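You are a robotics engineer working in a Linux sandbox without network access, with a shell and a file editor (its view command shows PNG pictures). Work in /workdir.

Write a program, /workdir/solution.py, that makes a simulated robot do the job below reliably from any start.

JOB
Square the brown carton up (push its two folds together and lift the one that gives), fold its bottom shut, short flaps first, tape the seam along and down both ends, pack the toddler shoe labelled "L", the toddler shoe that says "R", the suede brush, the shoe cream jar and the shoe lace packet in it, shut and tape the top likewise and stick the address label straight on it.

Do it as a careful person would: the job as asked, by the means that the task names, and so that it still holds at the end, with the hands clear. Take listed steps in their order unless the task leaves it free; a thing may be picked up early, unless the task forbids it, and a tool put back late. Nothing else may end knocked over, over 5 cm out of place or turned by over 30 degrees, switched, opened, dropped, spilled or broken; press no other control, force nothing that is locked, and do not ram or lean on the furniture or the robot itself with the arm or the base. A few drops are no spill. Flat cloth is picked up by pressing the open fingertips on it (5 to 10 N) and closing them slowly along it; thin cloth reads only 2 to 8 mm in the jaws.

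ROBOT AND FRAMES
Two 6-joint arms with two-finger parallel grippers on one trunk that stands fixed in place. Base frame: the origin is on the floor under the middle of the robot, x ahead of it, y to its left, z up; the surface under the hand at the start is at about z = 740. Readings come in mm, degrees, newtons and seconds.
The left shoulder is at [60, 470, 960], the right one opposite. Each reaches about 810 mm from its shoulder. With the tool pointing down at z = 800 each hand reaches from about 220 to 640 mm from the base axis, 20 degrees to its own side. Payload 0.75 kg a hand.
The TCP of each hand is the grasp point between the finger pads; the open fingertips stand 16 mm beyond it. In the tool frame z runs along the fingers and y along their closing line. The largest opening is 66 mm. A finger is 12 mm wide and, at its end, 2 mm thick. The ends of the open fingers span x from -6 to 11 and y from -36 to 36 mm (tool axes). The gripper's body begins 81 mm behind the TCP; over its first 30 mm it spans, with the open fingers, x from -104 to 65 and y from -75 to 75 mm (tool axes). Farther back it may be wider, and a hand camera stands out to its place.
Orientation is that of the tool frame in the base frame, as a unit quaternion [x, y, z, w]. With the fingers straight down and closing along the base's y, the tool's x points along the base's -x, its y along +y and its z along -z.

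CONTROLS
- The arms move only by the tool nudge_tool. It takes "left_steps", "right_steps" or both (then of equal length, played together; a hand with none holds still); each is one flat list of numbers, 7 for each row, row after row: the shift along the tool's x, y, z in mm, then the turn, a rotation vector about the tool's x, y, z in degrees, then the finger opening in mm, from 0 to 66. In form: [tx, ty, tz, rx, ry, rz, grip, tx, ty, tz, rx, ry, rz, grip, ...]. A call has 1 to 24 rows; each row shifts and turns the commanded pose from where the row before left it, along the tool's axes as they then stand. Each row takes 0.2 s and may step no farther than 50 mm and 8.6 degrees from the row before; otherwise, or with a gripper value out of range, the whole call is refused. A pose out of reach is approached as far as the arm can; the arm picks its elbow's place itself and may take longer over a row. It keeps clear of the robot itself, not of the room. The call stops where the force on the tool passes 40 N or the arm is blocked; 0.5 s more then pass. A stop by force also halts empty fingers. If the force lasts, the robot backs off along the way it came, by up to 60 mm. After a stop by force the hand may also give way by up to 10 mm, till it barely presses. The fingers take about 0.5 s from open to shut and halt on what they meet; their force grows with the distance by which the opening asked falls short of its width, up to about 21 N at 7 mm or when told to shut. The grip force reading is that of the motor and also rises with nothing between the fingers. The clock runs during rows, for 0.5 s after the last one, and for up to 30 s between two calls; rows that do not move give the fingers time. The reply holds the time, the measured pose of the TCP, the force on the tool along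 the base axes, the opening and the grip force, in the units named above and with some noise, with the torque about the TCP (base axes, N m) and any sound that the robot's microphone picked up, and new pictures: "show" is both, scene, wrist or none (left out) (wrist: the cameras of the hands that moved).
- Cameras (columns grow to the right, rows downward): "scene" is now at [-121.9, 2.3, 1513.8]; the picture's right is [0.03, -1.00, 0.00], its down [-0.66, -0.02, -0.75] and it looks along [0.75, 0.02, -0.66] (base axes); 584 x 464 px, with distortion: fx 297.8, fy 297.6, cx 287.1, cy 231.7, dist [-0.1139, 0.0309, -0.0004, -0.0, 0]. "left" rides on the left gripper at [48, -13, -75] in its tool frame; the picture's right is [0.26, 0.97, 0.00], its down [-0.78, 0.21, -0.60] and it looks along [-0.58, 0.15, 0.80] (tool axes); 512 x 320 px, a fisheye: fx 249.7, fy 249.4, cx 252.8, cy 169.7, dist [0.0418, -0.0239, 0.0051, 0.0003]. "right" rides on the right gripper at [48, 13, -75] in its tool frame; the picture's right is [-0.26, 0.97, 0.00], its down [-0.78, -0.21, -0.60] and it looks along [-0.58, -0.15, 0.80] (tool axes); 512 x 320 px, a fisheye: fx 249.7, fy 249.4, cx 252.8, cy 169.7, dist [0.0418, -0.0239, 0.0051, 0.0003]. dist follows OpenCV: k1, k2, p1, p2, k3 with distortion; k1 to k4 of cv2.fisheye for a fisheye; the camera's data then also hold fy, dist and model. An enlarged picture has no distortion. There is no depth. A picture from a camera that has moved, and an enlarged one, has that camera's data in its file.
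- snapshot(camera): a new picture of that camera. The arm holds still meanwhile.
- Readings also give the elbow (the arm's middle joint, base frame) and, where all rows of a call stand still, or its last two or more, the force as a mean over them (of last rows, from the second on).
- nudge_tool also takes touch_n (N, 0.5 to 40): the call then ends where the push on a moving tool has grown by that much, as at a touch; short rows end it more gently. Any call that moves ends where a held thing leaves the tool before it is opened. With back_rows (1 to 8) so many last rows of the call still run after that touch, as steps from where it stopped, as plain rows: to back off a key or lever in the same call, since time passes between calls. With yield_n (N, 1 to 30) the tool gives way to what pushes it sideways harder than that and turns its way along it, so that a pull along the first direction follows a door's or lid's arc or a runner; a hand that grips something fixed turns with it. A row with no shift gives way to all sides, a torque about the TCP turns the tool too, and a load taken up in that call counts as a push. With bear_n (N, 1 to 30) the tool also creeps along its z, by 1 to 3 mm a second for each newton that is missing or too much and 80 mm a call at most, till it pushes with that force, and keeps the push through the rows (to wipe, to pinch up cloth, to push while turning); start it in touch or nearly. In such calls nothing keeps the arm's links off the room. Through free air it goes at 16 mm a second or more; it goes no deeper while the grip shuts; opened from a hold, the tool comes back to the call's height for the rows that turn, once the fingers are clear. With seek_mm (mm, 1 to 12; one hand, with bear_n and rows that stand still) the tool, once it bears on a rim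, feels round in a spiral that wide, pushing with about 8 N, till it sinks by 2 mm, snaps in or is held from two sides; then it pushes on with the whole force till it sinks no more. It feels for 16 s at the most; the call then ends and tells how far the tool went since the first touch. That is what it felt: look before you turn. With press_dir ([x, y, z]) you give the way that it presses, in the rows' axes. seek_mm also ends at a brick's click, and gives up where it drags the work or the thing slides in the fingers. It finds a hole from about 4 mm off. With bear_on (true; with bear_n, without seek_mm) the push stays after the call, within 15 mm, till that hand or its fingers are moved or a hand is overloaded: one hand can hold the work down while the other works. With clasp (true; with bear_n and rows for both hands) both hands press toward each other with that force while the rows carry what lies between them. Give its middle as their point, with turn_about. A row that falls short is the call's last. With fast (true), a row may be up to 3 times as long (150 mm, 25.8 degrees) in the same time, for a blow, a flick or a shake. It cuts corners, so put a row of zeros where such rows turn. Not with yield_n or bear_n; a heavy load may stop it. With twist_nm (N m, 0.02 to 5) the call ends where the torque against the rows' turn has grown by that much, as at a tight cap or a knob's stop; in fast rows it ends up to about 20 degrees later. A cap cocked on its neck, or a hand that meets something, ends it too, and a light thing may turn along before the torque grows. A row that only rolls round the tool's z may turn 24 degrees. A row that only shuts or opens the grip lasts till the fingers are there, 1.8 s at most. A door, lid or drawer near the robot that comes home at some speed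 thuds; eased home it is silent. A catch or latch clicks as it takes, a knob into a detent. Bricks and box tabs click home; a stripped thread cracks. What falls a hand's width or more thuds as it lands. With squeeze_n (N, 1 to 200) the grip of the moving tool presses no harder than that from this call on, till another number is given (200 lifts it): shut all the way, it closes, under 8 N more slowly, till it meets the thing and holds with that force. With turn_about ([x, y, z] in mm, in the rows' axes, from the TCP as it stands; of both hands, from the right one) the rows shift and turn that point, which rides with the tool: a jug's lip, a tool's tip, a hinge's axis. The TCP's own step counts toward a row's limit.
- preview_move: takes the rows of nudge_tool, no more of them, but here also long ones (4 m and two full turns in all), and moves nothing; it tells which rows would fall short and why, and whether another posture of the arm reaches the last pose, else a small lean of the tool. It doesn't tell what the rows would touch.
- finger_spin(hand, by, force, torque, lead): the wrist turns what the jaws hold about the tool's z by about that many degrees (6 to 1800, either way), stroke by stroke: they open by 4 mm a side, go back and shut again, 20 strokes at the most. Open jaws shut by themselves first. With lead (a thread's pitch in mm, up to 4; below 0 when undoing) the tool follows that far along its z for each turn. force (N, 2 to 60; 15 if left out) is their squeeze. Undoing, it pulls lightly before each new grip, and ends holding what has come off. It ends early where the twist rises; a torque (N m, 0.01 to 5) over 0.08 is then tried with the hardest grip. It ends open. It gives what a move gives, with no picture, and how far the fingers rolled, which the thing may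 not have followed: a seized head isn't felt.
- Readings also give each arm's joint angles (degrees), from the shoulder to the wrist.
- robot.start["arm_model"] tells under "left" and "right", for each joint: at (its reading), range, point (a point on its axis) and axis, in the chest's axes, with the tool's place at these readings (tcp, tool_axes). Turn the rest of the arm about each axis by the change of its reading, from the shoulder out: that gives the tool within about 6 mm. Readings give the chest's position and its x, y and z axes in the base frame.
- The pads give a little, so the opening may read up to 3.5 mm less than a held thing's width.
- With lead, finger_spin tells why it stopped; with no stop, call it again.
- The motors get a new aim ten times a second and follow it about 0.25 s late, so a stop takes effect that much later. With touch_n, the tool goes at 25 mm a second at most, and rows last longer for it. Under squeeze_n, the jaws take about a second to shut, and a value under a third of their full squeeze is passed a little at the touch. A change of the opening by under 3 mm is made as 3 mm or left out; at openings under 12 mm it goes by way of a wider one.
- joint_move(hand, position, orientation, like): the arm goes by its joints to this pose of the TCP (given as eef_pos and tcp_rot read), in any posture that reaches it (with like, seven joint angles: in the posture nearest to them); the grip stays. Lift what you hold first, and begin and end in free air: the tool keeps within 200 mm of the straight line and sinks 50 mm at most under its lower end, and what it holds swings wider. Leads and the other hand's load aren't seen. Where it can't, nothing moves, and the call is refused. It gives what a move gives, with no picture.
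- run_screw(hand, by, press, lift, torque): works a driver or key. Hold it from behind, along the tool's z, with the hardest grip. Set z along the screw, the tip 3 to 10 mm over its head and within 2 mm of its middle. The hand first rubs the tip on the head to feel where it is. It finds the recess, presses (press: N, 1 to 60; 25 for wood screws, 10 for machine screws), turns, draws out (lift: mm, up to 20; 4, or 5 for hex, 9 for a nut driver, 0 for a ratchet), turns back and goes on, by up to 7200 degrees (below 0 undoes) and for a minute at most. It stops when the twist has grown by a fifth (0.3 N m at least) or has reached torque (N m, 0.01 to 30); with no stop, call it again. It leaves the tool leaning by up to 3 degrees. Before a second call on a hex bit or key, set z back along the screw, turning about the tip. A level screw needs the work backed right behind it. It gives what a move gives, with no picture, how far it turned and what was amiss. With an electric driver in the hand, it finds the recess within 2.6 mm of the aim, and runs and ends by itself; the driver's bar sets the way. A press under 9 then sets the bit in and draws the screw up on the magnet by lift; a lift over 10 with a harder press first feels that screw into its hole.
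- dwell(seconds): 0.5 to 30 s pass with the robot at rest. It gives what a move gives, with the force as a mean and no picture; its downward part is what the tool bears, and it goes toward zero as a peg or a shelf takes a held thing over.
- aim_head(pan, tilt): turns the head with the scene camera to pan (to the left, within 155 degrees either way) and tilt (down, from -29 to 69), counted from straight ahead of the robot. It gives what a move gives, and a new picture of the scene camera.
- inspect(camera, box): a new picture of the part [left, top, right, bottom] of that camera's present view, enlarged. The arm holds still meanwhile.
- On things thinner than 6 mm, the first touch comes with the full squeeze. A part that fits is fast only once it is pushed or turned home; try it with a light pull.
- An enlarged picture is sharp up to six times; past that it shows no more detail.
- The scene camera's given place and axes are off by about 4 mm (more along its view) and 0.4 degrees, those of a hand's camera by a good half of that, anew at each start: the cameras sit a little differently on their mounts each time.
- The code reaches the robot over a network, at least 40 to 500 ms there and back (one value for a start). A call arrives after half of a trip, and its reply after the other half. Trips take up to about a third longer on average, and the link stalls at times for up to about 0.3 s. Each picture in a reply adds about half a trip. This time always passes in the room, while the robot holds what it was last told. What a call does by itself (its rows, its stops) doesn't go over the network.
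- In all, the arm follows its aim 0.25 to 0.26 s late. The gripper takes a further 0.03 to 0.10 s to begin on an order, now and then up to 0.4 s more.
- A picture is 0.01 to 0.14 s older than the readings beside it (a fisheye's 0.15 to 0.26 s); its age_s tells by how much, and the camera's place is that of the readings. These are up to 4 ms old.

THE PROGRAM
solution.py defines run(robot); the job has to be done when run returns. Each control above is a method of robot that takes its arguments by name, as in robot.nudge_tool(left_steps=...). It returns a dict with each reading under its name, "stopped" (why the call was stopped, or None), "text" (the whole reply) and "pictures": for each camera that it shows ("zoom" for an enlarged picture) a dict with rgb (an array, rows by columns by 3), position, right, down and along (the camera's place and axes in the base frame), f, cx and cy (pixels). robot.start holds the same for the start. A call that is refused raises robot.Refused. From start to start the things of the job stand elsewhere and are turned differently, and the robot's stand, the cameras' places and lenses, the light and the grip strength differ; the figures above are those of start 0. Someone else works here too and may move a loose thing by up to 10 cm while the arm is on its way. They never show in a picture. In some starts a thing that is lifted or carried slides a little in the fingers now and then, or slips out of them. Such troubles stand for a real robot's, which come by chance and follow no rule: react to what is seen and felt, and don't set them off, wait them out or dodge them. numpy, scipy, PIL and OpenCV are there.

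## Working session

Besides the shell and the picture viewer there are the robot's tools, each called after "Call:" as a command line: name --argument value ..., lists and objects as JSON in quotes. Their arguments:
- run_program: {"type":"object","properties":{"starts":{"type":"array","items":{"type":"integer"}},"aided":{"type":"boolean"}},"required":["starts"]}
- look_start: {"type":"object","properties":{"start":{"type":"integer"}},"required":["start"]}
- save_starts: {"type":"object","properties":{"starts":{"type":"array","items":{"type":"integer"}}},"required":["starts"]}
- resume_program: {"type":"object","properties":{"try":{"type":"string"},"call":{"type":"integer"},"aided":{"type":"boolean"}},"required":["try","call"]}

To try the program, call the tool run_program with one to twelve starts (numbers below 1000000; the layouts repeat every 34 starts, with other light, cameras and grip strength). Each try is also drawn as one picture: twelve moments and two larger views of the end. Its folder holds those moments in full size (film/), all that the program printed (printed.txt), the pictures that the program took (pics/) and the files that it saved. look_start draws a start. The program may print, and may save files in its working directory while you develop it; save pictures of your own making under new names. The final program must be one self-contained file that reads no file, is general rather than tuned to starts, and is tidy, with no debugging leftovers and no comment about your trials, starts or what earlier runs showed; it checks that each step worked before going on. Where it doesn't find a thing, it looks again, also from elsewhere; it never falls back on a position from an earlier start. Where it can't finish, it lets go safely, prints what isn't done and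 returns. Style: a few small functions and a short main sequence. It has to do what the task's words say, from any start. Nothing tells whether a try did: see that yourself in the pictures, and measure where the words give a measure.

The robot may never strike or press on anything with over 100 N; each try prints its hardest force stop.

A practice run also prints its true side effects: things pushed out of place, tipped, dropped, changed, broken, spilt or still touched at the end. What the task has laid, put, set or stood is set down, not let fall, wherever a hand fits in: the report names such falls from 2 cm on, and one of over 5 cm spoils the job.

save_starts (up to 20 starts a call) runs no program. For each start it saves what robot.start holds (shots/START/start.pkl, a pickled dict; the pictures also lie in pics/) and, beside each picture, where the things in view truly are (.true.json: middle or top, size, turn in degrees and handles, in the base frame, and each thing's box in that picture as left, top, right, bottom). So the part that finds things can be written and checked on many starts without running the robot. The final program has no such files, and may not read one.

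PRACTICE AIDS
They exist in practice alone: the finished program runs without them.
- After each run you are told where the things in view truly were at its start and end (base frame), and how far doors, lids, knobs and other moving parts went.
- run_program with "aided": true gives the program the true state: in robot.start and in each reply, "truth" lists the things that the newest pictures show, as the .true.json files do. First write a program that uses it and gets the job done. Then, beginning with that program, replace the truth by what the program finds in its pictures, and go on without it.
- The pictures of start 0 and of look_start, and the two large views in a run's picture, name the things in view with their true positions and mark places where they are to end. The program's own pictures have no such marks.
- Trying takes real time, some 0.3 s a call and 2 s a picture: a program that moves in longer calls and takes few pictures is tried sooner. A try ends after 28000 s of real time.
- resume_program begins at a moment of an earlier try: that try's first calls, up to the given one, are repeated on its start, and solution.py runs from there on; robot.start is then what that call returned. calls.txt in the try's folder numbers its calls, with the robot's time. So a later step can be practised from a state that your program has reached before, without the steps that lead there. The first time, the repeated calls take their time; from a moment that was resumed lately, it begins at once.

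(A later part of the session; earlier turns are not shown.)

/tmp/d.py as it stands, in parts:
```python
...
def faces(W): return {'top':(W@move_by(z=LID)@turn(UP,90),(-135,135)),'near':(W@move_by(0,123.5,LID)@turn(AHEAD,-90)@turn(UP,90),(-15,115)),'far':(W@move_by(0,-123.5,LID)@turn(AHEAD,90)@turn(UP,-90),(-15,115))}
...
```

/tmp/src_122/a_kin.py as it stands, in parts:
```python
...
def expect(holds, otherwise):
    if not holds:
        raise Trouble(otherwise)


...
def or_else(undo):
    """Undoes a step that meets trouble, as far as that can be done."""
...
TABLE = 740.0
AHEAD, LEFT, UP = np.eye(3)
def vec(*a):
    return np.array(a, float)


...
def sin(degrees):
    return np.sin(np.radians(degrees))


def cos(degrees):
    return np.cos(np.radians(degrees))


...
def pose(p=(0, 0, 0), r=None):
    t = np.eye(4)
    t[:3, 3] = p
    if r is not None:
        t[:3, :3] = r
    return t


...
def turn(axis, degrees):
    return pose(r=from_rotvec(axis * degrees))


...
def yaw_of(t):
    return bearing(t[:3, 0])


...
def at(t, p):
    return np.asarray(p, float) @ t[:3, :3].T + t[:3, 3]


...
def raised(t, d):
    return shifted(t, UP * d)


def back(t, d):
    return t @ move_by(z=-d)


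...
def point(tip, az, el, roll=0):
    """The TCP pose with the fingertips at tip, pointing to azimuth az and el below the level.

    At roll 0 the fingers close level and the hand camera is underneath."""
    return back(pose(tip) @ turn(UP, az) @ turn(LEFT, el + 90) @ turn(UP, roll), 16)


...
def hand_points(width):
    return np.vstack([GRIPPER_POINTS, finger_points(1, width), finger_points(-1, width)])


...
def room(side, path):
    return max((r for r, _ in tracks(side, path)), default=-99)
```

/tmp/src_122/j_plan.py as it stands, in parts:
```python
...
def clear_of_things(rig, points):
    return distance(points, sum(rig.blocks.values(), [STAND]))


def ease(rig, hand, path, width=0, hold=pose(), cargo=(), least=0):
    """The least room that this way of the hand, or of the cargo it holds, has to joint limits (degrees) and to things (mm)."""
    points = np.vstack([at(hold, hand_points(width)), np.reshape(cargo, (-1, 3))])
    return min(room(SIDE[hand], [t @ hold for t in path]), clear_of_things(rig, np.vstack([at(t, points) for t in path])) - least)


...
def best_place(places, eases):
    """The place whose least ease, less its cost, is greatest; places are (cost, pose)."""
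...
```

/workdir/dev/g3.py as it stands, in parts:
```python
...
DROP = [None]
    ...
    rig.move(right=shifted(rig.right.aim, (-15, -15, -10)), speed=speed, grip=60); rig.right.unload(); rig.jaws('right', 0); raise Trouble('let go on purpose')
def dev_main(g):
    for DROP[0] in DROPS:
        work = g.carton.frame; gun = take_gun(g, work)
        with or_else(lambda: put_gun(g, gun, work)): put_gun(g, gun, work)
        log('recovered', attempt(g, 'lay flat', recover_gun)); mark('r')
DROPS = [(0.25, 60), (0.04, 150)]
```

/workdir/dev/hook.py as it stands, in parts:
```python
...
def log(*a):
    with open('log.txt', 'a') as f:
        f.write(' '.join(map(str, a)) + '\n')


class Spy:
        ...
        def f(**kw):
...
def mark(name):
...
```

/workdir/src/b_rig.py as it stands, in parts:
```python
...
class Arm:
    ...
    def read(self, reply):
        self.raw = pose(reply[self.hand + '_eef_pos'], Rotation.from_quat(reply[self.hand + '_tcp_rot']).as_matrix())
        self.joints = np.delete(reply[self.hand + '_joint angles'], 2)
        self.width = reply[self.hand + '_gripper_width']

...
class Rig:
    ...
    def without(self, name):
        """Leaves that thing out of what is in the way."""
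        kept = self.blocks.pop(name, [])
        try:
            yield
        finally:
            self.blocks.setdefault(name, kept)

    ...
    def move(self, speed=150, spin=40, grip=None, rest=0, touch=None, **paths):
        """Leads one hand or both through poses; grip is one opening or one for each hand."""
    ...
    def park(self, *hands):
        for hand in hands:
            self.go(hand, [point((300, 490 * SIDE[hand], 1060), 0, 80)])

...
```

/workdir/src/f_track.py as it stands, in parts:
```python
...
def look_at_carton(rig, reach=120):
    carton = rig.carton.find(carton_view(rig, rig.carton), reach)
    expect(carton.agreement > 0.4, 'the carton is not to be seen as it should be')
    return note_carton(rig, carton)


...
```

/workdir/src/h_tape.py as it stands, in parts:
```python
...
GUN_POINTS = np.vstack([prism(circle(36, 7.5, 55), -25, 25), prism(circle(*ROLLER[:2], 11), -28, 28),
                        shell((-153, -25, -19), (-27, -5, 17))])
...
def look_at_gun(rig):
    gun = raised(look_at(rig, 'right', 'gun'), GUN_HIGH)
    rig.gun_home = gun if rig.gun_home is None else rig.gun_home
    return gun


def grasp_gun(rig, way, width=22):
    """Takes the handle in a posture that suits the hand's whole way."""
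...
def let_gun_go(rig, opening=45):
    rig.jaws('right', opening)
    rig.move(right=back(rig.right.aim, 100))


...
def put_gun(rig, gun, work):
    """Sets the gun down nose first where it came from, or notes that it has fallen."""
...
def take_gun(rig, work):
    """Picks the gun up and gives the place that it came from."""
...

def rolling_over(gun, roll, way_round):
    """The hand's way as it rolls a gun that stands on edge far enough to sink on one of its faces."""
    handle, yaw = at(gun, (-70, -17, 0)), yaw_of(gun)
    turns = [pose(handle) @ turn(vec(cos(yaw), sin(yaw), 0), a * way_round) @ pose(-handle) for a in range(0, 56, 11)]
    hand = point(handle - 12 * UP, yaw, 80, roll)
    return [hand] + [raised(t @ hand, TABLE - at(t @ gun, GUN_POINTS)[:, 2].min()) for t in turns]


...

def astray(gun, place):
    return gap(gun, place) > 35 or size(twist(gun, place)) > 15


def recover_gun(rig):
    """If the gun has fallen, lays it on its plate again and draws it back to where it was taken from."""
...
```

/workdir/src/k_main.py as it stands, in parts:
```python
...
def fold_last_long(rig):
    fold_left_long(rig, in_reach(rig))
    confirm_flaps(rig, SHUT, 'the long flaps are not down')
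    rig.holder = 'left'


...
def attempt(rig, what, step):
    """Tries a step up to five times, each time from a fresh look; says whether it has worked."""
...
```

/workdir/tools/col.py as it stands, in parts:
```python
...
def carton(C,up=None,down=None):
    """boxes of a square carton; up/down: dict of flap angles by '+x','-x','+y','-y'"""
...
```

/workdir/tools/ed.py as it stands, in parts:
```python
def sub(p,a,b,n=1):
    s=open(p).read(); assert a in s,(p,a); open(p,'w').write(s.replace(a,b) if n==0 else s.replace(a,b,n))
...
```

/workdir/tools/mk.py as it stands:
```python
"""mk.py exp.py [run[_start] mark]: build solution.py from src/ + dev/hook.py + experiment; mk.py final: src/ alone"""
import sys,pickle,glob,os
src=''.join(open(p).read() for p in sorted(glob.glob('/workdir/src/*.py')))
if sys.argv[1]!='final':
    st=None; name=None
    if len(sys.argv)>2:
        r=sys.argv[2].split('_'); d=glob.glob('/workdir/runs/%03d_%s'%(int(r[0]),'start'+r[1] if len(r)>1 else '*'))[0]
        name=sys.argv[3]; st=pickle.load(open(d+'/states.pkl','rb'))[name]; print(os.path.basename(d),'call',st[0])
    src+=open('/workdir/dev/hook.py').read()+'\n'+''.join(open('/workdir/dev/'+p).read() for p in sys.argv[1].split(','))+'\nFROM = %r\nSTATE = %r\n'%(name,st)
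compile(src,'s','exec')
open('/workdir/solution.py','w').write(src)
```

View /workdir/runs/132_start3422/film.png

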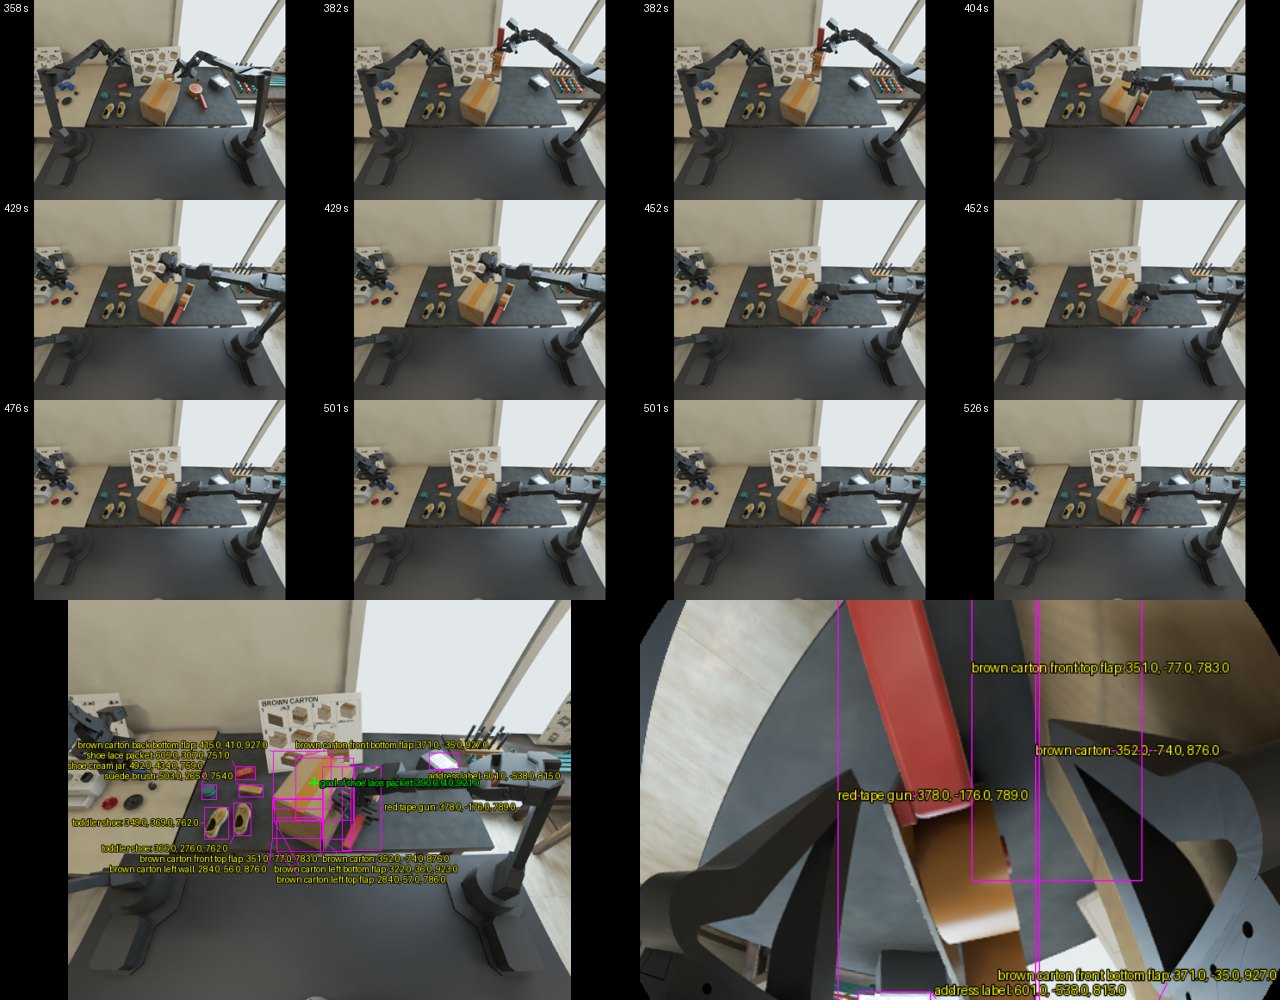

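```bash
cd /workdir/src; cat > /tmp/e1.py <<'E'
exec(open('/workdir/tools/ed.py').read())
s=open('h_tape.py').read()
a=s.index('def rolling_over('); b=s.index('def astray(')
s=s[:a]+'''def rolling_over(gun, roll, way_round, first):
    """The hand's way, from a first lean on, as it rolls a gun that stands on edge far enough to sink on one of its faces."""
    handle, yaw = at(gun, (-70, -17, 0)), yaw_of(gun)
    turns = [pose(handle) @ turn(vec(cos(yaw), sin(yaw), 0), a * way_round) @ pose(-handle) for a in np.linspace(first, 55, 6)]
    hand = point(handle - (12 - first / 4) * UP, yaw, 80, roll)
    return [turns[0] @ hand] + [raised(t @ hand, TABLE - at(t @ gun, GUN_POINTS)[:, 2].min()) for t in turns]


def roll_gun_over(rig, gun):
    """Rolls it on its plate, or if there is no room for that on its other face."""
    eases = lambda way: [ease(rig, 'right', [back(way[0], 90)] + way + [back(way[-1], 100)], 66)]
    ways = [(12 * (way_round * gun[2, 1] > 0) + first / 6, rolling_over(gun, roll, way_round, first))
            for roll, way_round, first in product((0, 180), (1, -1), (0, 18, 36))]
    with rig.without('gun'):
        way = best_place(ways, eases)
        expect(min(eases(way)) > -8, 'there is no room for the hand at the fallen tape gun')
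    grasp_gun(rig, way, 36)
    rig.move(right=way, speed=60, spin=25, rest=1)
    let_gun_go(rig, 66)


'''+s[b:]
open('h_tape.py','w').write(s)
E
python3 /tmp/e1.py; cd ..; cat >> dev/g3.py <<'E'
def roll_gun_over(rig, gun, f=roll_gun_over):
    with rig.without('gun'):
        for roll_, wr, first in product((0, 180), (1, -1), (0, 18, 36)):
            way = rolling_over(gun, roll_, wr, first); way = [back(way[0], 90)] + way + [back(way[-1], 100)]
            log('     way', roll_, wr, first, 'room %.0f' % room(-1, way), 'clear %.0f' % clear_of_things(rig, np.vstack([at(t, hand_points(66)) for t in way])))
    return f(rig, gun)
E
python3 tools/mk.py u.py,g3.py 123_3422 tape1; grep -n "def hand_points" -A12 src/*.py;  grep -n "def clear_of_things" -A12 src/*.py; grep -n "GRIPPER_POINTS =" -B3 -A6 src/*.py
```

```text
123_start3422 call 190
src/a_kin.py:184:def hand_points(width):
src/a_kin.py-185-    return np.vstack([GRIPPER_POINTS, finger_points(1, width), finger_points(-1, width)])
src/a_kin.py-186-
src/a_kin.py-187-
src/a_kin.py-188-def shoulder(side):
src/a_kin.py-189-    return vec(60, 470 * side, 960)
src/a_kin.py-190-
src/a_kin.py-191-
src/a_kin.py-192-def arm_frames(side, q):
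src/a_kin.py-193-    """The frames after each joint, and the TCP last."""
src/a_kin.py-194-    links = [pose(shoulder(side)), pose(), move_by(UPPER * sin(BEND), 0, UPPER * cos(BEND)), pose(), move_by(z=FORE), pose()]
src/a_kin.py-195-    frames, t = [], pose()
src/a_kin.py-196-    for link, axis, angle in zip(links, (-side * UP, LEFT, LEFT, -side * UP, LEFT, -side * UP), q):
src/j_plan.py:8:def clear_of_things(rig, points):
src/j_plan.py-9-    return distance(points, sum(rig.blocks.values(), [STAND]))
src/j_plan.py-10-
src/j_plan.py-11-
src/j_plan.py-12-def ease(rig, hand, path, width=0, hold=pose(), cargo=(), least=0):
src/j_plan.py-13-    """The least room that this way of the hand, or of the cargo it holds, has to joint limits (degrees) and to things (mm)."""
src/j_plan.py-14-    points = np.vstack([at(hold, hand_points(width)), np.reshape(cargo, (-1, 3))])
src/j_plan.py-15-    return min(room(SIDE[hand], [t @ hold for t in path]), clear_of_things(rig, np.vstack([at(t, points) for t in path])) - least)
src/j_plan.py-16-
src/j_plan.py-17-
src/j_plan.py-18-def shutting_eases(rig, work):
src/j_plan.py-19-    """The room for each of the tightest moves that shut and tape the carton where it stands."""
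src/j_plan.py-20-    yield clear_of_things(rig, corners(panels(work, flaps(), flaps(-8, -8, -8, -8)), 25)) - 10
src/a_kin.py-170-LIMITS = np.array([[-175, -104, 2, -175, -105, -175], [175, 70, 178, 175, 126, 175]], float)
src/a_kin.py-171-GRIPPER = [((-22, -75, -108), (22, 75, -81)), ((20, -26, -100), (65, 26, -70)), ((-105, -23, -150), (-20, 23, -98)),
src/a_kin.py-172-           ((-30, -32, -225), (30, 32, -108))]
src/a_kin.py:173:GRIPPER_POINTS = np.vstack([shell(*part) for part in GRIPPER])
src/a_kin.py-174-STAND = box(pose(), (-300, -620, 800), (195, 620, 833))
src/a_kin.py-175-FIXTURES = [STAND, box(pose(), (-300, -2000, 600), (2000, 2000, TABLE)), box(pose(), (-280, -60, 800), (-90, 60, 1600))]
src/a_kin.py-176-
src/a_kin.py-177-
src/a_kin.py-178-def finger_points(side, width):
src/a_kin.py-179-    return np.vstack([np.linspace((6 * x, side * (width / 2 + 2 * y), 16), (22 * x, side * (width / 2 + 28 * y), -65), 6)
```

Call:
resume_program --try "123_start3422" --call 190 --aided true

```text
start 3422: the program ran to its end; ended at 577 s after 102 calls; force stops 0; side effects: none; picture: runs/133_start3422/film.png
truly, at the start (base frame, mm): brown carton middle [406.0, 71.0, 742.0], turned -89.0 degrees; toddler shoe middle [349.0, 369.0, 762.0], turned -9.0 degrees; brown carton inside top [362.0, 70.0, 828.0], turned -89.0 degrees; toddler shoe middle [366.0, 276.0, 762.0], turned 0.0 degrees; suede brush middle [504.0, 261.0, 754.0], turned -102.0 degrees; shoe cream jar middle [492.0, 434.0, 759.0], turned 140.0 degrees; shoe lace packet middle [605.0, 307.0, 751.0], turned 111.0 degrees; address label middle [601.0, -538.0, 815.0], turned -60.0 degrees; brown carton back bottom flap middle [316.0, -101.0, 752.0], turned to 0.0 degrees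 (shut 90.0, open 0.0); brown carton back wall middle [410.0, -99.0, 752.0], turned to 178.0 degrees (shut 90.0, open 0.0); brown carton front bottom flap middle [313.0, 69.0, 742.0], turned to 0.0 degrees (shut 90.0, open 0.0); brown carton left bottom flap middle [316.0, 104.0, 749.0], turned to 0.0 degrees (shut 90.0, open 0.0); brown carton left wall middle [406.0, 106.0, 749.0], turned to 2.0 degrees (shut 90.0, open 0.0); brown carton back top flap middle [504.0, -97.0, 752.0], turned to 0.0 degrees (shut 90.0, open 0.0); brown carton left top flap middle [496.0, 108.0, 749.0], turned to 0.0 degrees (shut 90.0, open 0.0); brown carton front top flap middle [500.0, 73.0, 742.0], turned to 0.0 degrees (shut 90.0, open 0.0)
truly, at the end (base frame, mm): brown carton middle [356.0, -39.0, 876.0], turned -8.0 degrees; toddler shoe middle [349.0, 369.0, 762.0], turned -9.0 degrees; brown carton inside top [368.0, 47.0, 921.0], turned -8.0 degrees; toddler shoe middle [366.0, 276.0, 762.0], turned 0.0 degrees; suede brush middle [503.0, 265.0, 754.0], turned -103.0 degrees; shoe cream jar middle [492.0, 434.0, 759.0], turned 140.0 degrees; shoe lace packet middle [605.0, 307.0, 751.0], turned 111.0 degrees; address label middle [601.0, -538.0, 815.0], turned -60.0 degrees; red tape gun middle [531.0, -311.0, 769.0], turned 5.0 degrees; label feeder middle [624.0, -526.0, 777.0], turned -60.0 degrees; brown carton right wall middle [492.0, 30.0, 876.0], turned to 87.7 degrees (shut 90.0, open 0.0); brown carton front top flap middle [356.0, -38.0, 783.0], turned to 0.6 degrees (shut 90.0, open 0.0); brown carton front bottom flap middle [362.0, 4.0, 927.0], turned to 90.2 degrees (shut 90.0, open 0.0); brown carton right bottom flap middle [449.0, 37.0, 923.0], turned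 to 90.0 degrees (shut 90.0, open 0.0); middle side bar middle [620.0, -728.0, 760.0], turned -90.0 degrees; brown carton right top flap middle [492.0, 30.0, 787.0], turned to -0.0 degrees (shut 90.0, open 0.0)
truly, parts that move: brown carton back bottom flap turns from 90 (shut) to 0 (open) degrees: 0 at the start, 0 to 90.3 on the way, 90.3 at the end; brown carton back wall turns from 90 (shut) to 0 (open) degrees: 178 at the start, 92.3 to 178 on the way, 92.3 at the end; brown carton front bottom flap turns from 90 (shut) to 0 (open) degrees: 0 at the start, 0 to 90.2 on the way, 90.2 at the end; brown carton left bottom flap turns from 90 (shut) to 0 (open) degrees: 0 at the start, 0 to 90 on the way, 90 at the end; brown carton left wall turns from 90 (shut) to 0 (open) degrees: 2 at the start, 2 to 87.7 on the way, 87.7 at the end; brown carton back top flap turns from 90 (shut) to 0 (open) degrees: 0 at the start, 0 to 1.4 on the way, 1.4 at the end; brown carton left top flap turns from 90 (shut) to 0 (open) degrees: 0 at the start, 0 to 0 on the way, 0 at the end; brown carton front top flap turns from 90 (shut) to 0 (open) degrees: 0 at the start, 0 to 1.2 on the way, 0.6 at the end
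```

```bash
cd /workdir; cut -c1-170 runs/133*/log.txt | head -90
```

```text
   n ['look_closely'] gun (506 -315 6) moved 0 err [-0.3  2.   0.8]
  !! The tape gun has slipped out of the fingers.
   fallen [ 463. -113.  768.] 20 z -1.0 y 0.0 sure 0.04
   GUN  204 [468.0, -115.0, 767.0] 20.0 176
   fallen [ 467. -116.  768.] 20 z -1.0 y 0.0 sure 0.18
   GUN  208 [468.0, -115.0, 767.0] 20.0 176
   > turn_gun_over (467 -116 20)
   #219 STOP ['dev_g', 'turn_gun_over', 'let_go', 'move'] stopped in row 7 (right hand): the force on the tool changed by as much as was asked; the commanded pose now lie
   ~ [0 -1 -1 1]
   fallen [ 535. -313.  768.] 6 z 1.0 y 0.0 sure 0.28
   GUN  223 [532.0, -313.0, 769.0] 5.0 0
   fallen [ 532. -311.  768.] 6 z 1.0 y 0.0 sure 0.32
   GUN  227 [532.0, -313.0, 769.0] 5.0 0
  !n ['recover_gun'] gun (532 -310 6) moved 26 err [0.3 2.3 1. ]
recovered True
== r call 227 t 444.6 real 65 cpu 3
   n ['look_closely'] gun (531 -310 6) moved 1 err [-0.5  2.4  0.6]
  !! The tape gun has slipped out of the fingers.
   fallen [ 410. -128.  768.] 16 z -1.0 y 0.0 sure 0.10
   GUN  241 [409.0, -129.0, 767.0] 17.0 176
   fallen [ 410. -129.  768.] 18 z -1.0 y 0.0 sure 0.18
   GUN  245 [409.0, -129.0, 767.0] 17.0 176
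   > turn_gun_over (409 -129 18)
  !! Trouble while trying to lay flat: a place is out of reach of the right arm
  !f ['_run_code', 'look_at_carton'] a 0.84 (368 47 82) moved 64 err [0.8 4.  0.5] [90 90 90 90] sh -3.0
   fallen [ 412. -128.  768.] 16 z -1.0 y 0.0 sure 0.17
   GUN  254 [409.0, -129.0, 767.0] 17.0 176
   fallen [ 410. -130.  768.] 18 z -1.0 y 0.0 sure 0.19
   GUN  261 [409.0, -129.0, 767.0] 17.0 176
   > turn_gun_over (409 -129 18)
   #274 STOP ['dev_g', 'turn_gun_over', 'let_go', 'move'] stopped in row 7 (right hand): the force on the tool changed by as much as was asked; the commanded pose now lie
   ~ [1 0 -1 1]
   fallen [ 499. -308.  768.] 7 z 1.0 y 0.0 sure 0.27
   GUN  280 [496.0, -308.0, 769.0] 6.0 0
   fallen [ 496. -306.  768.] 7 z 1.0 y 0.0 sure 0.28
   GUN  282 [496.0, -308.0, 769.0] 6.0 0
  !n ['recover_gun'] gun (496 -305 7) moved 35 err [0.6 2.1 1.4]
   > shift_gun (496 -305 7) (531 -310 6)
   ~ 
  !n ['shift_gun'] gun (531 -310 6) moved 35 err [0.3 0.3 0.6]
   n ['look_closely'] gun (531 -309 6) moved 1 err [0.2 1.9 0.8]
recovered True
== r call 292 t 576.9 real 169 cpu 9
== end call 292 t 576.9 real 169 cpu 9
```

View /workdir/runs/133_start3422/film.png

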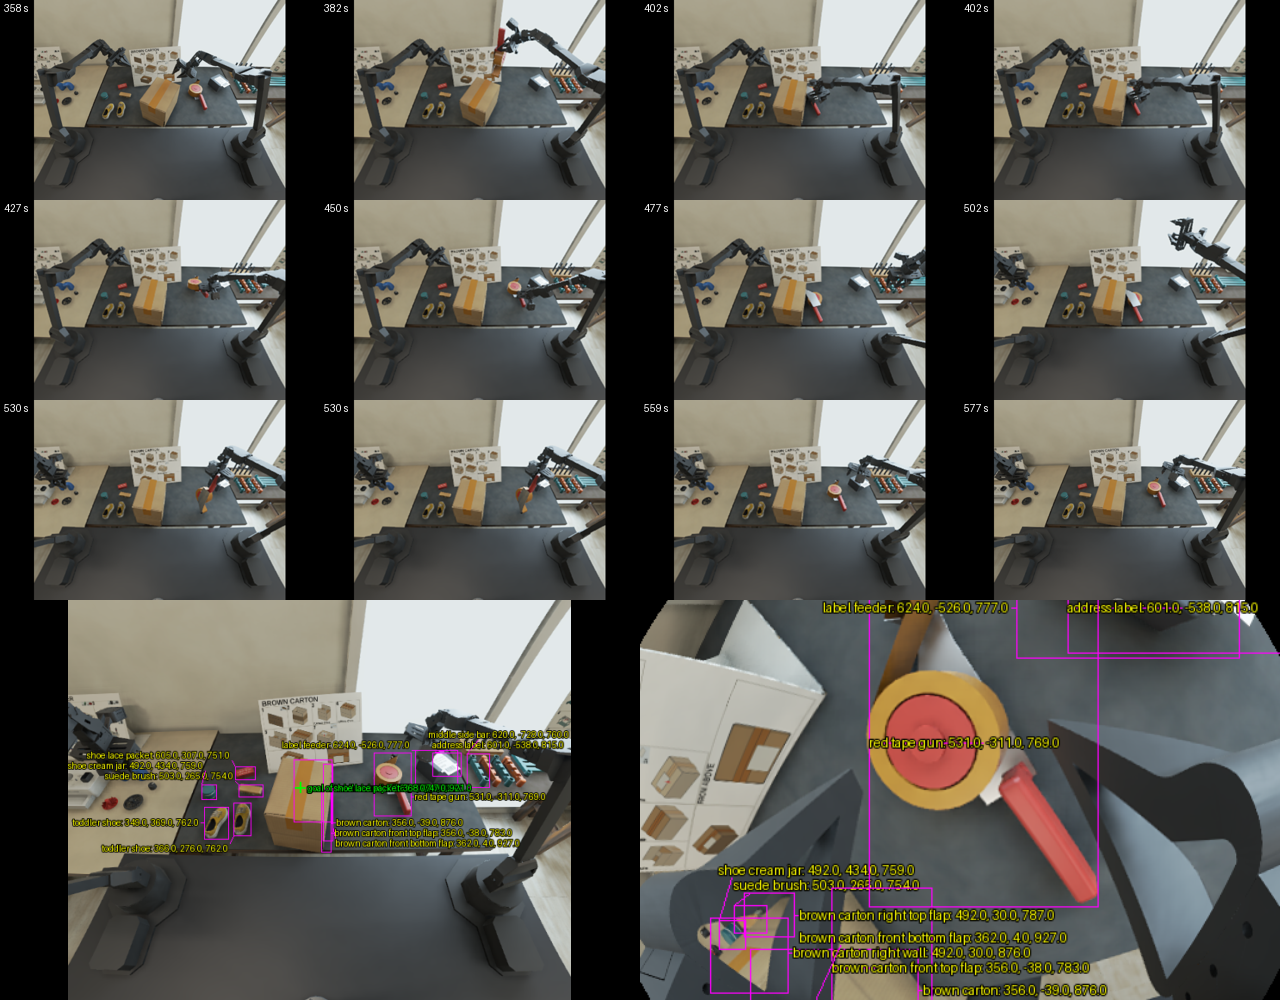

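```bash
cd /workdir; cat src/k_main.py; grep -n "def look_at_carton" -A28 src/*.py
```

```text
# ---------------------------------------------------------------- the steps of the job

def survey(rig):
    """Learns how far arms and cameras are off, and finds what is on the table."""
    rig.blocks['unseen'] = [box(pose(), (200, -700, 700), (900, 700, 815)), box(pose(), (620, -450, 700), (900, 450, 1040))]
    rig.park(*SIDE)
    rig.overview = View(rig.call('aim_head', pan=0, tilt=52)['pictures']['scene'])
    note_carton(rig, Flat(spot(420, 105, 0)).find(rig.overview, 225))
    note_carton(rig, Flat(survey_flat(rig, look_at_carton(rig).place)))
    unmoved(rig)
    rig.overview.hide(corners(rig.carton.boxes()))
    rig.leaflet = find_placard(rig.overview)
    rig.blocks['leaflet'] = [box(rig.leaflet @ turn(LEFT, 26), (0, -225, -60), (150, 225, 320))]
    for hand in SIDE:
        look_round(rig, hand)
    del rig.blocks['unseen']


def make_room(rig):
    """Draws the tape gun aside if the hand could not take it from beside the carton at the usual work place."""
    gun, carton = look_at_gun(rig), box(USUAL, (-88, -123, 0), (88, 123, ON_FLAPS + LID))

    def eases(place):
        yield distance(at(place @ on_gun(85, 0), hand_points(50)), [carton]) + 8
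        yield 15 if place is gun else drawing_ease(rig, gun, place)

    with rig.without('gun'):
        aside = best_place([(0, gun)] + [(8 + d / 20, shifted(gun, -d * LEFT)) for d in range(30, 111, 10)], eases)
    if aside is not gun:
        shift_gun(rig, gun, aside)


def square_up(rig):
    """Draws the flat carton to where there is room for it, and opens it into a tube."""
    rig.work = choose_work_place(rig, ON_FLAPS, USUAL[:2, 3], lambda work: shutting_eases(rig, work))
    goal = choose_flat_place(rig, rig.carton.place, rig.work)
    if goal is not rig.carton.place:
        slide_flat(rig, rig.carton.place, goal)
        expect(gap(look_at_carton(rig).place, goal) < 25, 'the flat carton has not followed the fingers')
    lift_fold(rig, rig.carton.place, (0, 1, -1, 2, -2)[rig.fails])
    rig.holder = 'right'
    note_carton(rig, Carton(rig.carton.place, LYING, flaps(), flaps()))


def true_up(rig):
    """The hand that holds the tube down leans it till its walls stand square; after a failed try, it bears on it harder."""
    arm = rig.arms[rig.holder]
    for _ in range(3):
        if abs(look_at_carton(rig, 40).shear) < 1.3:
            break
        rig.move(speed=25, rest=2, **{arm.hand: shifted(arm.aim, -170 * sin(rig.carton.shear) * rig.carton.place[:3, 1])})
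    if rig.fails == 1:
        rig.move(speed=25, rest=2, **{arm.hand: arm.pushing(arm.aim, -4 * UP)})
    return rig.carton.place


def start_near_short(rig):
    fold_lying(rig, true_up(rig), 'left')
    confirm_flaps(rig, flaps(near=STARTED), 'the short flap has sprung open')


def start_far_short(rig):
    if rig.holder == 'right':
        take_over(rig, rig.carton.place)
        rig.holder = 'left'
    flat = true_up(rig)
    fold_lying(rig, flat, 'right')
    confirm_flaps(rig, flaps(near=STARTED, far=STARTED), 'the short flap has sprung open')
    rig.move(left=[on_tube(flat, 50), shifted(on_tube(flat, 70), flat[:3, :3] @ (-80, 160, 0))])
    rig.holder = None


def upend(rig, move, expected, otherwise):
    """Lets the picture tell whether a move has worked: the carton may stand as it should though it has slipped."""
    try:
        move()
    except Trouble as trouble:
        otherwise = str(trouble)
        withdraw(rig)
    confirm(rig, expected, otherwise, 0.6)


def stand_bottom_up(rig):
    flat = look_at_carton(rig).place
    standing = Carton(raised(rig.work, -ON_FLAPS), move_by(z=ON_FLAPS), rig.carton.upper, flaps())
    upend(rig, lambda: stand_up(rig, flat, rig.work), standing, 'the carton does not stand')


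def in_reach(rig, eases=shutting_eases):
    """The carton's frame; if it has strayed too far from the work place, it is first carried back, if the hands can clasp it."""
    with rig.without('carton'):
        here, there = (min(eases(rig, frame)) for frame in (rig.carton.frame, rig.work))
    if here < min(there - 7, 0):
        with suppress(Refusal):
            carry(rig, moving(rig.carton.frame, rig.work))
            rig.carton.place = rig.work @ inv(rig.carton.attitude)
        look_at_carton(rig)
    return rig.carton.frame


def fold_shorts(rig):
    sink_shorts(rig, in_reach(rig), min(rig.carton.upper[1], STARTED))
    confirm_flaps(rig, flaps(near=68, far=75), 'the short flaps have sprung open')


def fold_first_long(rig):
    fold_right_long(rig, in_reach(rig))
    confirm_flaps(rig, flaps(48, 88, 0, 86), 'the long flap has sprung open')


def fold_last_long(rig):
    fold_left_long(rig, in_reach(rig))
    confirm_flaps(rig, SHUT, 'the long flaps are not down')
    rig.holder = 'left'


def tape_seam(rig):
    """Tapes the seam while the left hand holds it shut, and again if the tape has gaps."""
    if not rig.holder:
        fold_last_long(rig)
    work = rig.carton.frame
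    gun = take_gun(rig, work)
    rig.holder, rig.carton.upper = None, LOOSE
    with or_else(lambda: put_gun(rig, gun, work)):
        roll_tape(rig, work)
        put_gun(rig, gun, work)
    rig.park('right')
    confirm_flaps(rig, SHUT, 'the tape does not hold the flaps')
    if not tape_on(rig):
        expect(rig.fails > 2, 'a part of the seam is without tape')
        rig.flaws.append(f'tape the {"top" if rig.packed else "bottom"} without a gap')
    attempt(rig, 'lay the tape gun flat again', recover_gun)


def turn_over(rig):
    high = in_reach(rig, lambda rig, high: turning_eases(rig, high, rig.work))
    low = choose_work_place(rig, UPRIGHT, rig.work[:2, 3], lambda work: upright_eases(rig, high, work))
    upright = Carton(raised(low, -UPRIGHT), move_by(z=UPRIGHT), flaps(), SHUT)
    upend(rig, lambda: carry(rig, turning(high, low)), upright, 'the carton has not turned over')
    rig.work = low
    rig.park('right')


def choose_thing(rig):
    """The next thing to pack and how to take it; one that lies too far off is drawn in first."""
    for _ in range(6):
        look_round(rig, 'left')
        plans = {name: plan_grasp(rig, name) for name in WANTED['left'] if name not in rig.packed}
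        name = max(plans, key=lambda name: min(plans[name][0], 4))
        if plans[name][0] >= 0:
            return name, *plans[name][1:]
        draw_in(rig, max(plans, key=lambda name: plan_drawing(rig, name)[0]))
        rig.park('left')
    raise Trouble('none of the things can be taken')


def pack_one(rig):
    """Packs a thing; one that leaves the fingers too soon, but over the open carton, is in it as well."""
    if len(rig.packed) == len(WANTED['left']):
        return
    rig.park('left')
    look_at_carton(rig)
    work = in_reach(rig, packing_eases)
    name, place, lean = choose_thing(rig)
    kind = kind_of(name)
    way = plan_lowering(work, kind, rig.packed, lean)
    hand = pick(rig, name, place, lean)
    try:
        with or_else(lambda: put_back(rig, kind, hand, way)):
            rig.move(left=raised(hand, 70))
            rig.go('left', densely(way))
            unmoved(rig)
            set_down(rig, kind, way)
    finally:
        if over_carton(rig):
            rig.packed.append(name)


def fetch_label(rig):
    rig.park('left')
    look_at_carton(rig)
    work = in_reach(rig) if rig.fails else rig.carton.frame
    label = raised(look_at(rig, 'right', 'label'), LABEL_HIGH)
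    goal, az = plan_label(rig, label, work)
    take_label(rig, label, goal, az)
    expect(label_over(rig, goal), 'the label is not in the fingers')
    rig.holder, rig.labelling = 'right', (inv(work) @ goal, az)


def stick_label(rig):
    goal, az = rig.labelling
    with suppress(Trouble):
        unmoved(rig)
    lay_label(rig, rig.carton.frame @ goal, az)
    rig.holder = None
    rig.park('right')


def smooth_label(rig):
    goal, _ = rig.labelling
    press_label(rig, rig.carton.frame @ goal)
    rig.park('left')
    expect(label_straight(rig, look_at_carton(rig).frame @ goal), 'the label is not straight on the lid')


def gun_back_home(rig):
    """Draws the gun back to where it lay at first, or close by if the carton is in the way."""
    recover_gun(rig)
    gun = look_at_gun(rig)
    if astray(gun, rig.gun_home):
        places = [(size(d) / 5, shifted(rig.gun_home, (*d, 0))) for d in product((-12, 0, 12), (-22, -11, 0))]
        with rig.without('gun'):
            goal = best_place(places, lambda place: [drawing_ease(rig, gun, place)])
        expect(not astray(shift_gun(rig, gun, goal), rig.gun_home), 'the tape gun has not followed the hand')


def let_go(rig, arm):
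    """Lowers what the hand holds till it rests on something, opens the fingers and draws them off it."""
    with suppress(Trouble):
        for touch, way in ((None, 8), (12, 500)):
            rig.move(speed=25, touch=touch, **{arm.hand: raised(arm.aim, np.clip(TABLE + 30 - arm.aim[2, 3], -way, 0))})
    rig.jaws(arm.hand, min(arm.width + 20, 66))
    arm.unload()
    rig.move(speed=60, **{arm.hand: back(arm.aim, 40)})


def withdraw(rig):
    """Lets go and takes the hands clear, but for one that holds the carton or the label: a stop has made that one slack."""
    for hand, arm in rig.arms.items():
        if hand == rig.holder:
            with suppress(Trouble):
                rig.move(speed=25, rest=1, **{hand: arm.aim})
            continue
        arm.aim = arm.tcp
        with suppress(Trouble):
            if arm.grip == 0 and arm.width > 1:
                let_go(rig, arm)
            arm.unload()
            if arm.tcp[2, 3] < 1020:
                rig.move(speed=90, **{hand: raised(back(arm.aim, 45), 30)})
                rig.move(**{hand: raised(arm.aim, 50)})
        with suppress(Trouble):
            rig.park(hand)


def attempt(rig, what, step):
    """Tries a step up to five times, each time from a fresh look; says whether it has worked."""
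    for rig.fails in range(5):
        try:
            if rig.fails and step is not survey:
                look_at_carton(rig)
            step(rig)
            return True
        except Trouble as trouble:
            print(f'Trouble while trying to {what}: {trouble}')
            withdraw(rig)
    return False


def shutting(end):
    return [(f'fold the short flaps of the {end}', fold_shorts), (f'fold a long flap of the {end}', fold_first_long),
            (f'fold the last flap of the {end}', fold_last_long), (f'tape the {end}', tape_seam)]


JOB = [('look the table over', survey), ('make room to work', make_room), ('square the carton up', square_up),
       ('start one short flap', start_near_short), ('start the other short flap', start_far_short),
       ('stand the carton bottom up', stand_bottom_up), *shutting('bottom'), ('turn the carton over', turn_over),
       *[(f'pack the {nth} thing', pack_one) for nth in ('first', 'second', 'third', 'fourth', 'fifth')], *shutting('top'),
       ('fetch the label', fetch_label), ('stick the label on', stick_label), ('press the label down', smooth_label)]


def run(robot):
    rig = Rig(robot)
    undone = [what for what, _ in dropwhile(lambda step: attempt(rig, *step), JOB)] + rig.flaws
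    rig.holder = None
    withdraw(rig)
    if rig.gun_home is not None and not attempt(rig, 'put the tape gun back', gun_back_home):
        undone.append('put the tape gun back')
    withdraw(rig)
    print('Not done: ' + '; '.join(undone) if undone else 'All done.')
src/f_track.py:99:def look_at_carton(rig, reach=120):
src/f_track.py-100-    carton = rig.carton.find(carton_view(rig, rig.carton), reach)
src/f_track.py-101-    expect(carton.agreement > 0.4, 'the carton is not to be seen as it should be')
src/f_track.py-102-    return note_carton(rig, carton)
src/f_track.py-103-
src/f_track.py-104-
src/f_track.py-105-def unmoved(rig):
src/f_track.py-106-    """Checks, with the hands on their way, that the carton has stayed where it was."""
src/f_track.py-107-    now = rig.carton.find(carton_view(rig, rig.carton), 120)
src/f_track.py-108-    if now.agreement > 0.5 and gap(now.frame, rig.carton.frame) > 15:
src/f_track.py-109-        note_carton(rig, now)
src/f_track.py-110-        raise Trouble('the carton has been moved')
src/f_track.py-111-
src/f_track.py-112-
src/f_track.py-113-def confirm(rig, expected, otherwise, least=0.4):
src/f_track.py-114-    """Checks that the carton has gone from its last state to the expected one."""
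src/f_track.py-115-    view = carton_view(rig, expected)
src/f_track.py-116-    before, expected = rig.carton.find(view, 60), expected.find(view, 60)
src/f_track.py-117-    done = expected.agreement > max(before.agreement - 0.04, least)
src/f_track.py-118-    if done or before.agreement > 0.4:
src/f_track.py-119-        note_carton(rig, expected if done else before)
src/f_track.py-120-    expect(done, otherwise)
src/f_track.py-121-
src/f_track.py-122-
src/f_track.py-123-def confirm_flaps(rig, upper, otherwise):
src/f_track.py-124-    expected = copy(rig.carton)
src/f_track.py-125-    expected.upper = upper
src/f_track.py-126-    confirm(rig, expected, otherwise)
```

```bash
cd /workdir/src; cat > /tmp/e1.py <<'E'
exec(open('/workdir/tools/ed.py').read())
sub('h_tape.py', '''    recover_gun(rig)
    gun = look_at_gun(rig)
    ready =''', '''    gun = look_at_gun(rig)
    ready =''')
sub('k_main.py', '''    if not rig.holder:
        fold_last_long(rig)
''', '''    recover_gun(rig)
    if not rig.holder:
        fold_last_long(rig)
''')
E
python3 /tmp/e1.py; cd ..; sed -i 's/^DROPS = .*/DROPS = [(0.12, 120), (0.2, 90), (0.05, 60), (0.15, 40)]/; s/^        log(.recovered., attempt/        g.park("right"); look_at_carton(g); log("recovered", attempt/' dev/g3.py; grep -n recovered dev/g3.py; python3 tools/mk.py u.py,g3.py 123_3422 tape1
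```

```text
18:        g.park("right"); look_at_carton(g); log("recovered", attempt(g, 'lay flat', recover_gun)); mark('r')
123_start3422 call 190
```

Call:
resume_program --try "123_start3422" --call 190 --aided true

```text
start 3422: the program ran to its end; ended at 378 s after 10 calls; force stops 0; side effects: none; picture: runs/134_start3422/film.png
truly, at the start (base frame, mm): brown carton middle [406.0, 71.0, 742.0], turned -89.0 degrees; toddler shoe middle [349.0, 369.0, 762.0], turned -9.0 degrees; brown carton inside top [362.0, 70.0, 828.0], turned -89.0 degrees; toddler shoe middle [366.0, 276.0, 762.0], turned 0.0 degrees; suede brush middle [504.0, 261.0, 754.0], turned -102.0 degrees; shoe cream jar middle [492.0, 434.0, 759.0], turned 140.0 degrees; shoe lace packet middle [605.0, 307.0, 751.0], turned 111.0 degrees; address label middle [601.0, -538.0, 815.0], turned -60.0 degrees; brown carton back bottom flap middle [316.0, -101.0, 752.0], turned to 0.0 degrees (shut 90.0, open 0.0); brown carton back wall middle [410.0, -99.0, 752.0], turned to 178.0 degrees (shut 90.0, open 0.0); brown carton front bottom flap middle [313.0, 69.0, 742.0], turned to 0.0 degrees (shut 90.0, open 0.0); brown carton left bottom flap middle [316.0, 104.0, 749.0], turned to 0.0 degrees (shut 90.0, open 0.0); brown carton left wall middle [406.0, 106.0, 749.0], turned to 2.0 degrees (shut 90.0, open 0.0); brown carton back top flap middle [504.0, -97.0, 752.0], turned to 0.0 degrees (shut 90.0, open 0.0); brown carton left top flap middle [496.0, 108.0, 749.0], turned to 0.0 degrees (shut 90.0, open 0.0); brown carton front top flap middle [500.0, 73.0, 742.0], turned to 0.0 degrees (shut 90.0, open 0.0)
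truly, at the end (base frame, mm): brown carton middle [336.0, -95.0, 876.0], turned -26.0 degrees; toddler shoe middle [349.0, 369.0, 762.0], turned -9.0 degrees; brown carton inside top [374.0, -17.0, 921.0], turned -26.0 degrees; toddler shoe middle [366.0, 276.0, 762.0], turned 0.0 degrees; suede brush middle [503.0, 265.0, 754.0], turned -103.0 degrees; shoe cream jar middle [492.0, 434.0, 759.0], turned 140.0 degrees; shoe lace packet middle [605.0, 307.0, 751.0], turned 111.0 degrees; address label middle [601.0, -538.0, 815.0], turned -60.0 degrees; red tape gun middle [493.0, -338.0, 769.0], turned 6.0 degrees; brown carton back bottom flap middle [399.0, 20.0, 927.0], turned to 90.3 degrees (shut 90.0, open 0.0); brown carton back wall middle [418.0, 58.0, 876.0], turned to 92.3 degrees (shut 90.0, open 0.0); brown carton right bottom flap middle [448.0, -51.0, 923.0], turned to 90.0 degrees (shut 90.0, open 0.0); brown carton left bottom flap middle [306.0, 15.0, 923.0], turned to 90.0 degrees (shut 90.0, open 0.0); brown carton right wall middle [486.0, -72.0, 876.0], turned to 87.7 degrees (shut 90.0, open 0.0); brown carton front bottom flap middle [355.0, -56.0, 927.0], turned to 90.2 degrees (shut 90.0, open 0.0); brown carton left wall middle [268.0, 36.0, 876.0], turned to 87.7 degrees (shut 90.0, open 0.0)
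truly, parts that move: brown carton back bottom flap turns from 90 (shut) to 0 (open) degrees: 0 at the start, 0 to 90.3 on the way, 90.3 at the end; brown carton back wall turns from 90 (shut) to 0 (open) degrees: 178 at the start, 92.3 to 178 on the way, 92.3 at the end; brown carton front bottom flap turns from 90 (shut) to 0 (open) degrees: 0 at the start, 0 to 90.2 on the way, 90.2 at the end; brown carton left bottom flap turns from 90 (shut) to 0 (open) degrees: 0 at the start, 0 to 90 on the way, 90 at the end; brown carton left wall turns from 90 (shut) to 0 (open) degrees: 2 at the start, 2 to 87.7 on the way, 87.7 at the end; brown carton back top flap turns from 90 (shut) to 0 (open) degrees: 0 at the start, 0 to 1.3 on the way, 1.3 at the end; brown carton left top flap turns from 90 (shut) to 0 (open) degrees: 0 at the start, 0 to 0 on the way, 0 at the end; brown carton front top flap turns from 90 (shut) to 0 (open) degrees: 0 at the start, 0 to 1.2 on the way, 1.2 at the end
```

```bash
cd /workdir; cut -c1-170 runs/134*/log.txt | head -120
```

```text
   n ['look_closely'] gun (506 -315 6) moved 0 err [-0.3  2.   0.8]
   #198 STOP ['dev_main', 'take_gun', 'lift_gun', 'move'] stopped in row 16 (right hand): the held thing left the tool; the commanded pose is now the measured one
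  !! The tape gun has slipped out of the fingers.
   ~ 
FAIL Trouble('stopped in row 16 (right hand): the held thing left the tool; the commanded pose is now the measured one') [('dev_main', 2553), ('take_gun', 1579), ('lift_g
== end call 200 t 378.1 real 15 cpu 0
```

```bash
cd /workdir; python3 - <<'E'
s=open('dev/g3.py').read()
a=s.index('def dev_main'); b=s.index('DROPS = [')
s=s[:a]+'''def dev_step(g):
    recover_gun(g); work = g.carton.frame; gun = take_gun(g, work)
    with or_else(lambda: put_gun(g, gun, work)): put_gun(g, gun, work)
def dev_main(g):
    for DROP[0] in DROPS:
        attempt(g, 'drop', dev_step)
        g.park("right"); look_at_carton(g); log("recovered", attempt(g, 'lay flat', recover_gun)); mark('r')
'''+s[b:]
open('dev/g3.py','w').write(s)
E
python3 tools/mk.py u.py,g3.py 123_3422 tape1
```

```text
123_start3422 call 190
```

Call:
resume_program --try "123_start3422" --call 190 --aided true

```text
start 3422: the program ran to its end; ended at 1045 s after 435 calls; force stops 2, the hardest at 40 N; side effects: none; picture: runs/135_start3422/film.png
truly, at the start (base frame, mm): brown carton middle [406.0, 71.0, 742.0], turned -89.0 degrees; toddler shoe middle [349.0, 369.0, 762.0], turned -9.0 degrees; brown carton inside top [362.0, 70.0, 828.0], turned -89.0 degrees; toddler shoe middle [366.0, 276.0, 762.0], turned 0.0 degrees; suede brush middle [504.0, 261.0, 754.0], turned -102.0 degrees; shoe cream jar middle [492.0, 434.0, 759.0], turned 140.0 degrees; shoe lace packet middle [605.0, 307.0, 751.0], turned 111.0 degrees; address label middle [601.0, -538.0, 815.0], turned -60.0 degrees; brown carton back bottom flap middle [316.0, -101.0, 752.0], turned to 0.0 degrees (shut 90.0, open 0.0); brown carton back wall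 middle [410.0, -99.0, 752.0], turned to 178.0 degrees (shut 90.0, open 0.0); brown carton front bottom flap middle [313.0, 69.0, 742.0], turned to 0.0 degrees (shut 90.0, open 0.0); brown carton left bottom flap middle [316.0, 104.0, 749.0], turned to 0.0 degrees (shut 90.0, open 0.0); brown carton left wall middle [406.0, 106.0, 749.0], turned to 2.0 degrees (shut 90.0, open 0.0); brown carton back top flap middle [504.0, -97.0, 752.0], turned to 0.0 degrees (shut 90.0, open 0.0); brown carton left top flap middle [496.0, 108.0, 749.0], turned to 0.0 degrees (shut 90.0, open 0.0); brown carton front top flap middle [500.0, 73.0, 742.0], turned to 0.0 degrees (shut 90.0, open 0.0)
truly, at the end (base frame, mm): brown carton middle [388.0, -26.0, 876.0], turned -31.0 degrees; toddler shoe middle [349.0, 369.0, 762.0], turned -9.0 degrees; brown carton inside top [432.0, 49.0, 921.0], turned -31.0 degrees; toddler shoe middle [366.0, 276.0, 762.0], turned 0.0 degrees; suede brush middle [503.0, 265.0, 754.0], turned -103.0 degrees; shoe cream jar middle [492.0, 434.0, 759.0], turned 140.0 degrees; shoe lace packet middle [605.0, 307.0, 751.0], turned 111.0 degrees; address label middle [601.0, -538.0, 815.0], turned -60.0 degrees; red tape gun middle [317.0, -292.0, 781.0], turned 1.0 degrees; brown carton left wall middle [330.0, 110.0, 876.0], turned to 87.7 degrees (shut 90.0, open 0.0); brown carton left bottom flap middle [366.0, 86.0, 923.0], turned to 89.9 degrees (shut 90.0, open 0.0); label feeder middle [624.0, -526.0, 777.0], turned -60.0 degrees
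truly, parts that move: brown carton back bottom flap turns from 90 (shut) to 0 (open) degrees: 0 at the start, 0 to 90.3 on the way, 90.1 at the end; brown carton back wall turns from 90 (shut) to 0 (open) degrees: 178 at the start, 92.3 to 178 on the way, 92.3 at the end; brown carton front bottom flap turns from 90 (shut) to 0 (open) degrees: 0 at the start, 0 to 90.2 on the way, 90.1 at the end; brown carton left bottom flap turns from 90 (shut) to 0 (open) degrees: 0 at the start, 0 to 90 on the way, 89.9 at the end; brown carton left wall turns from 90 (shut) to 0 (open) degrees: 2 at the start, 2 to 87.7 on the way, 87.7 at the end; brown carton back top flap turns from 90 (shut) to 0 (open) degrees: 0 at the start, 0 to 1.3 on the way, 1.3 at the end; brown carton left top flap turns from 90 (shut) to 0 (open) degrees: 0 at the start, 0 to 0 on the way, 0 at the end; brown carton front top flap turns from 90 (shut) to 0 (open) degrees: 0 at the start, 0 to 1.2 on the way, 1.1 at the end
```

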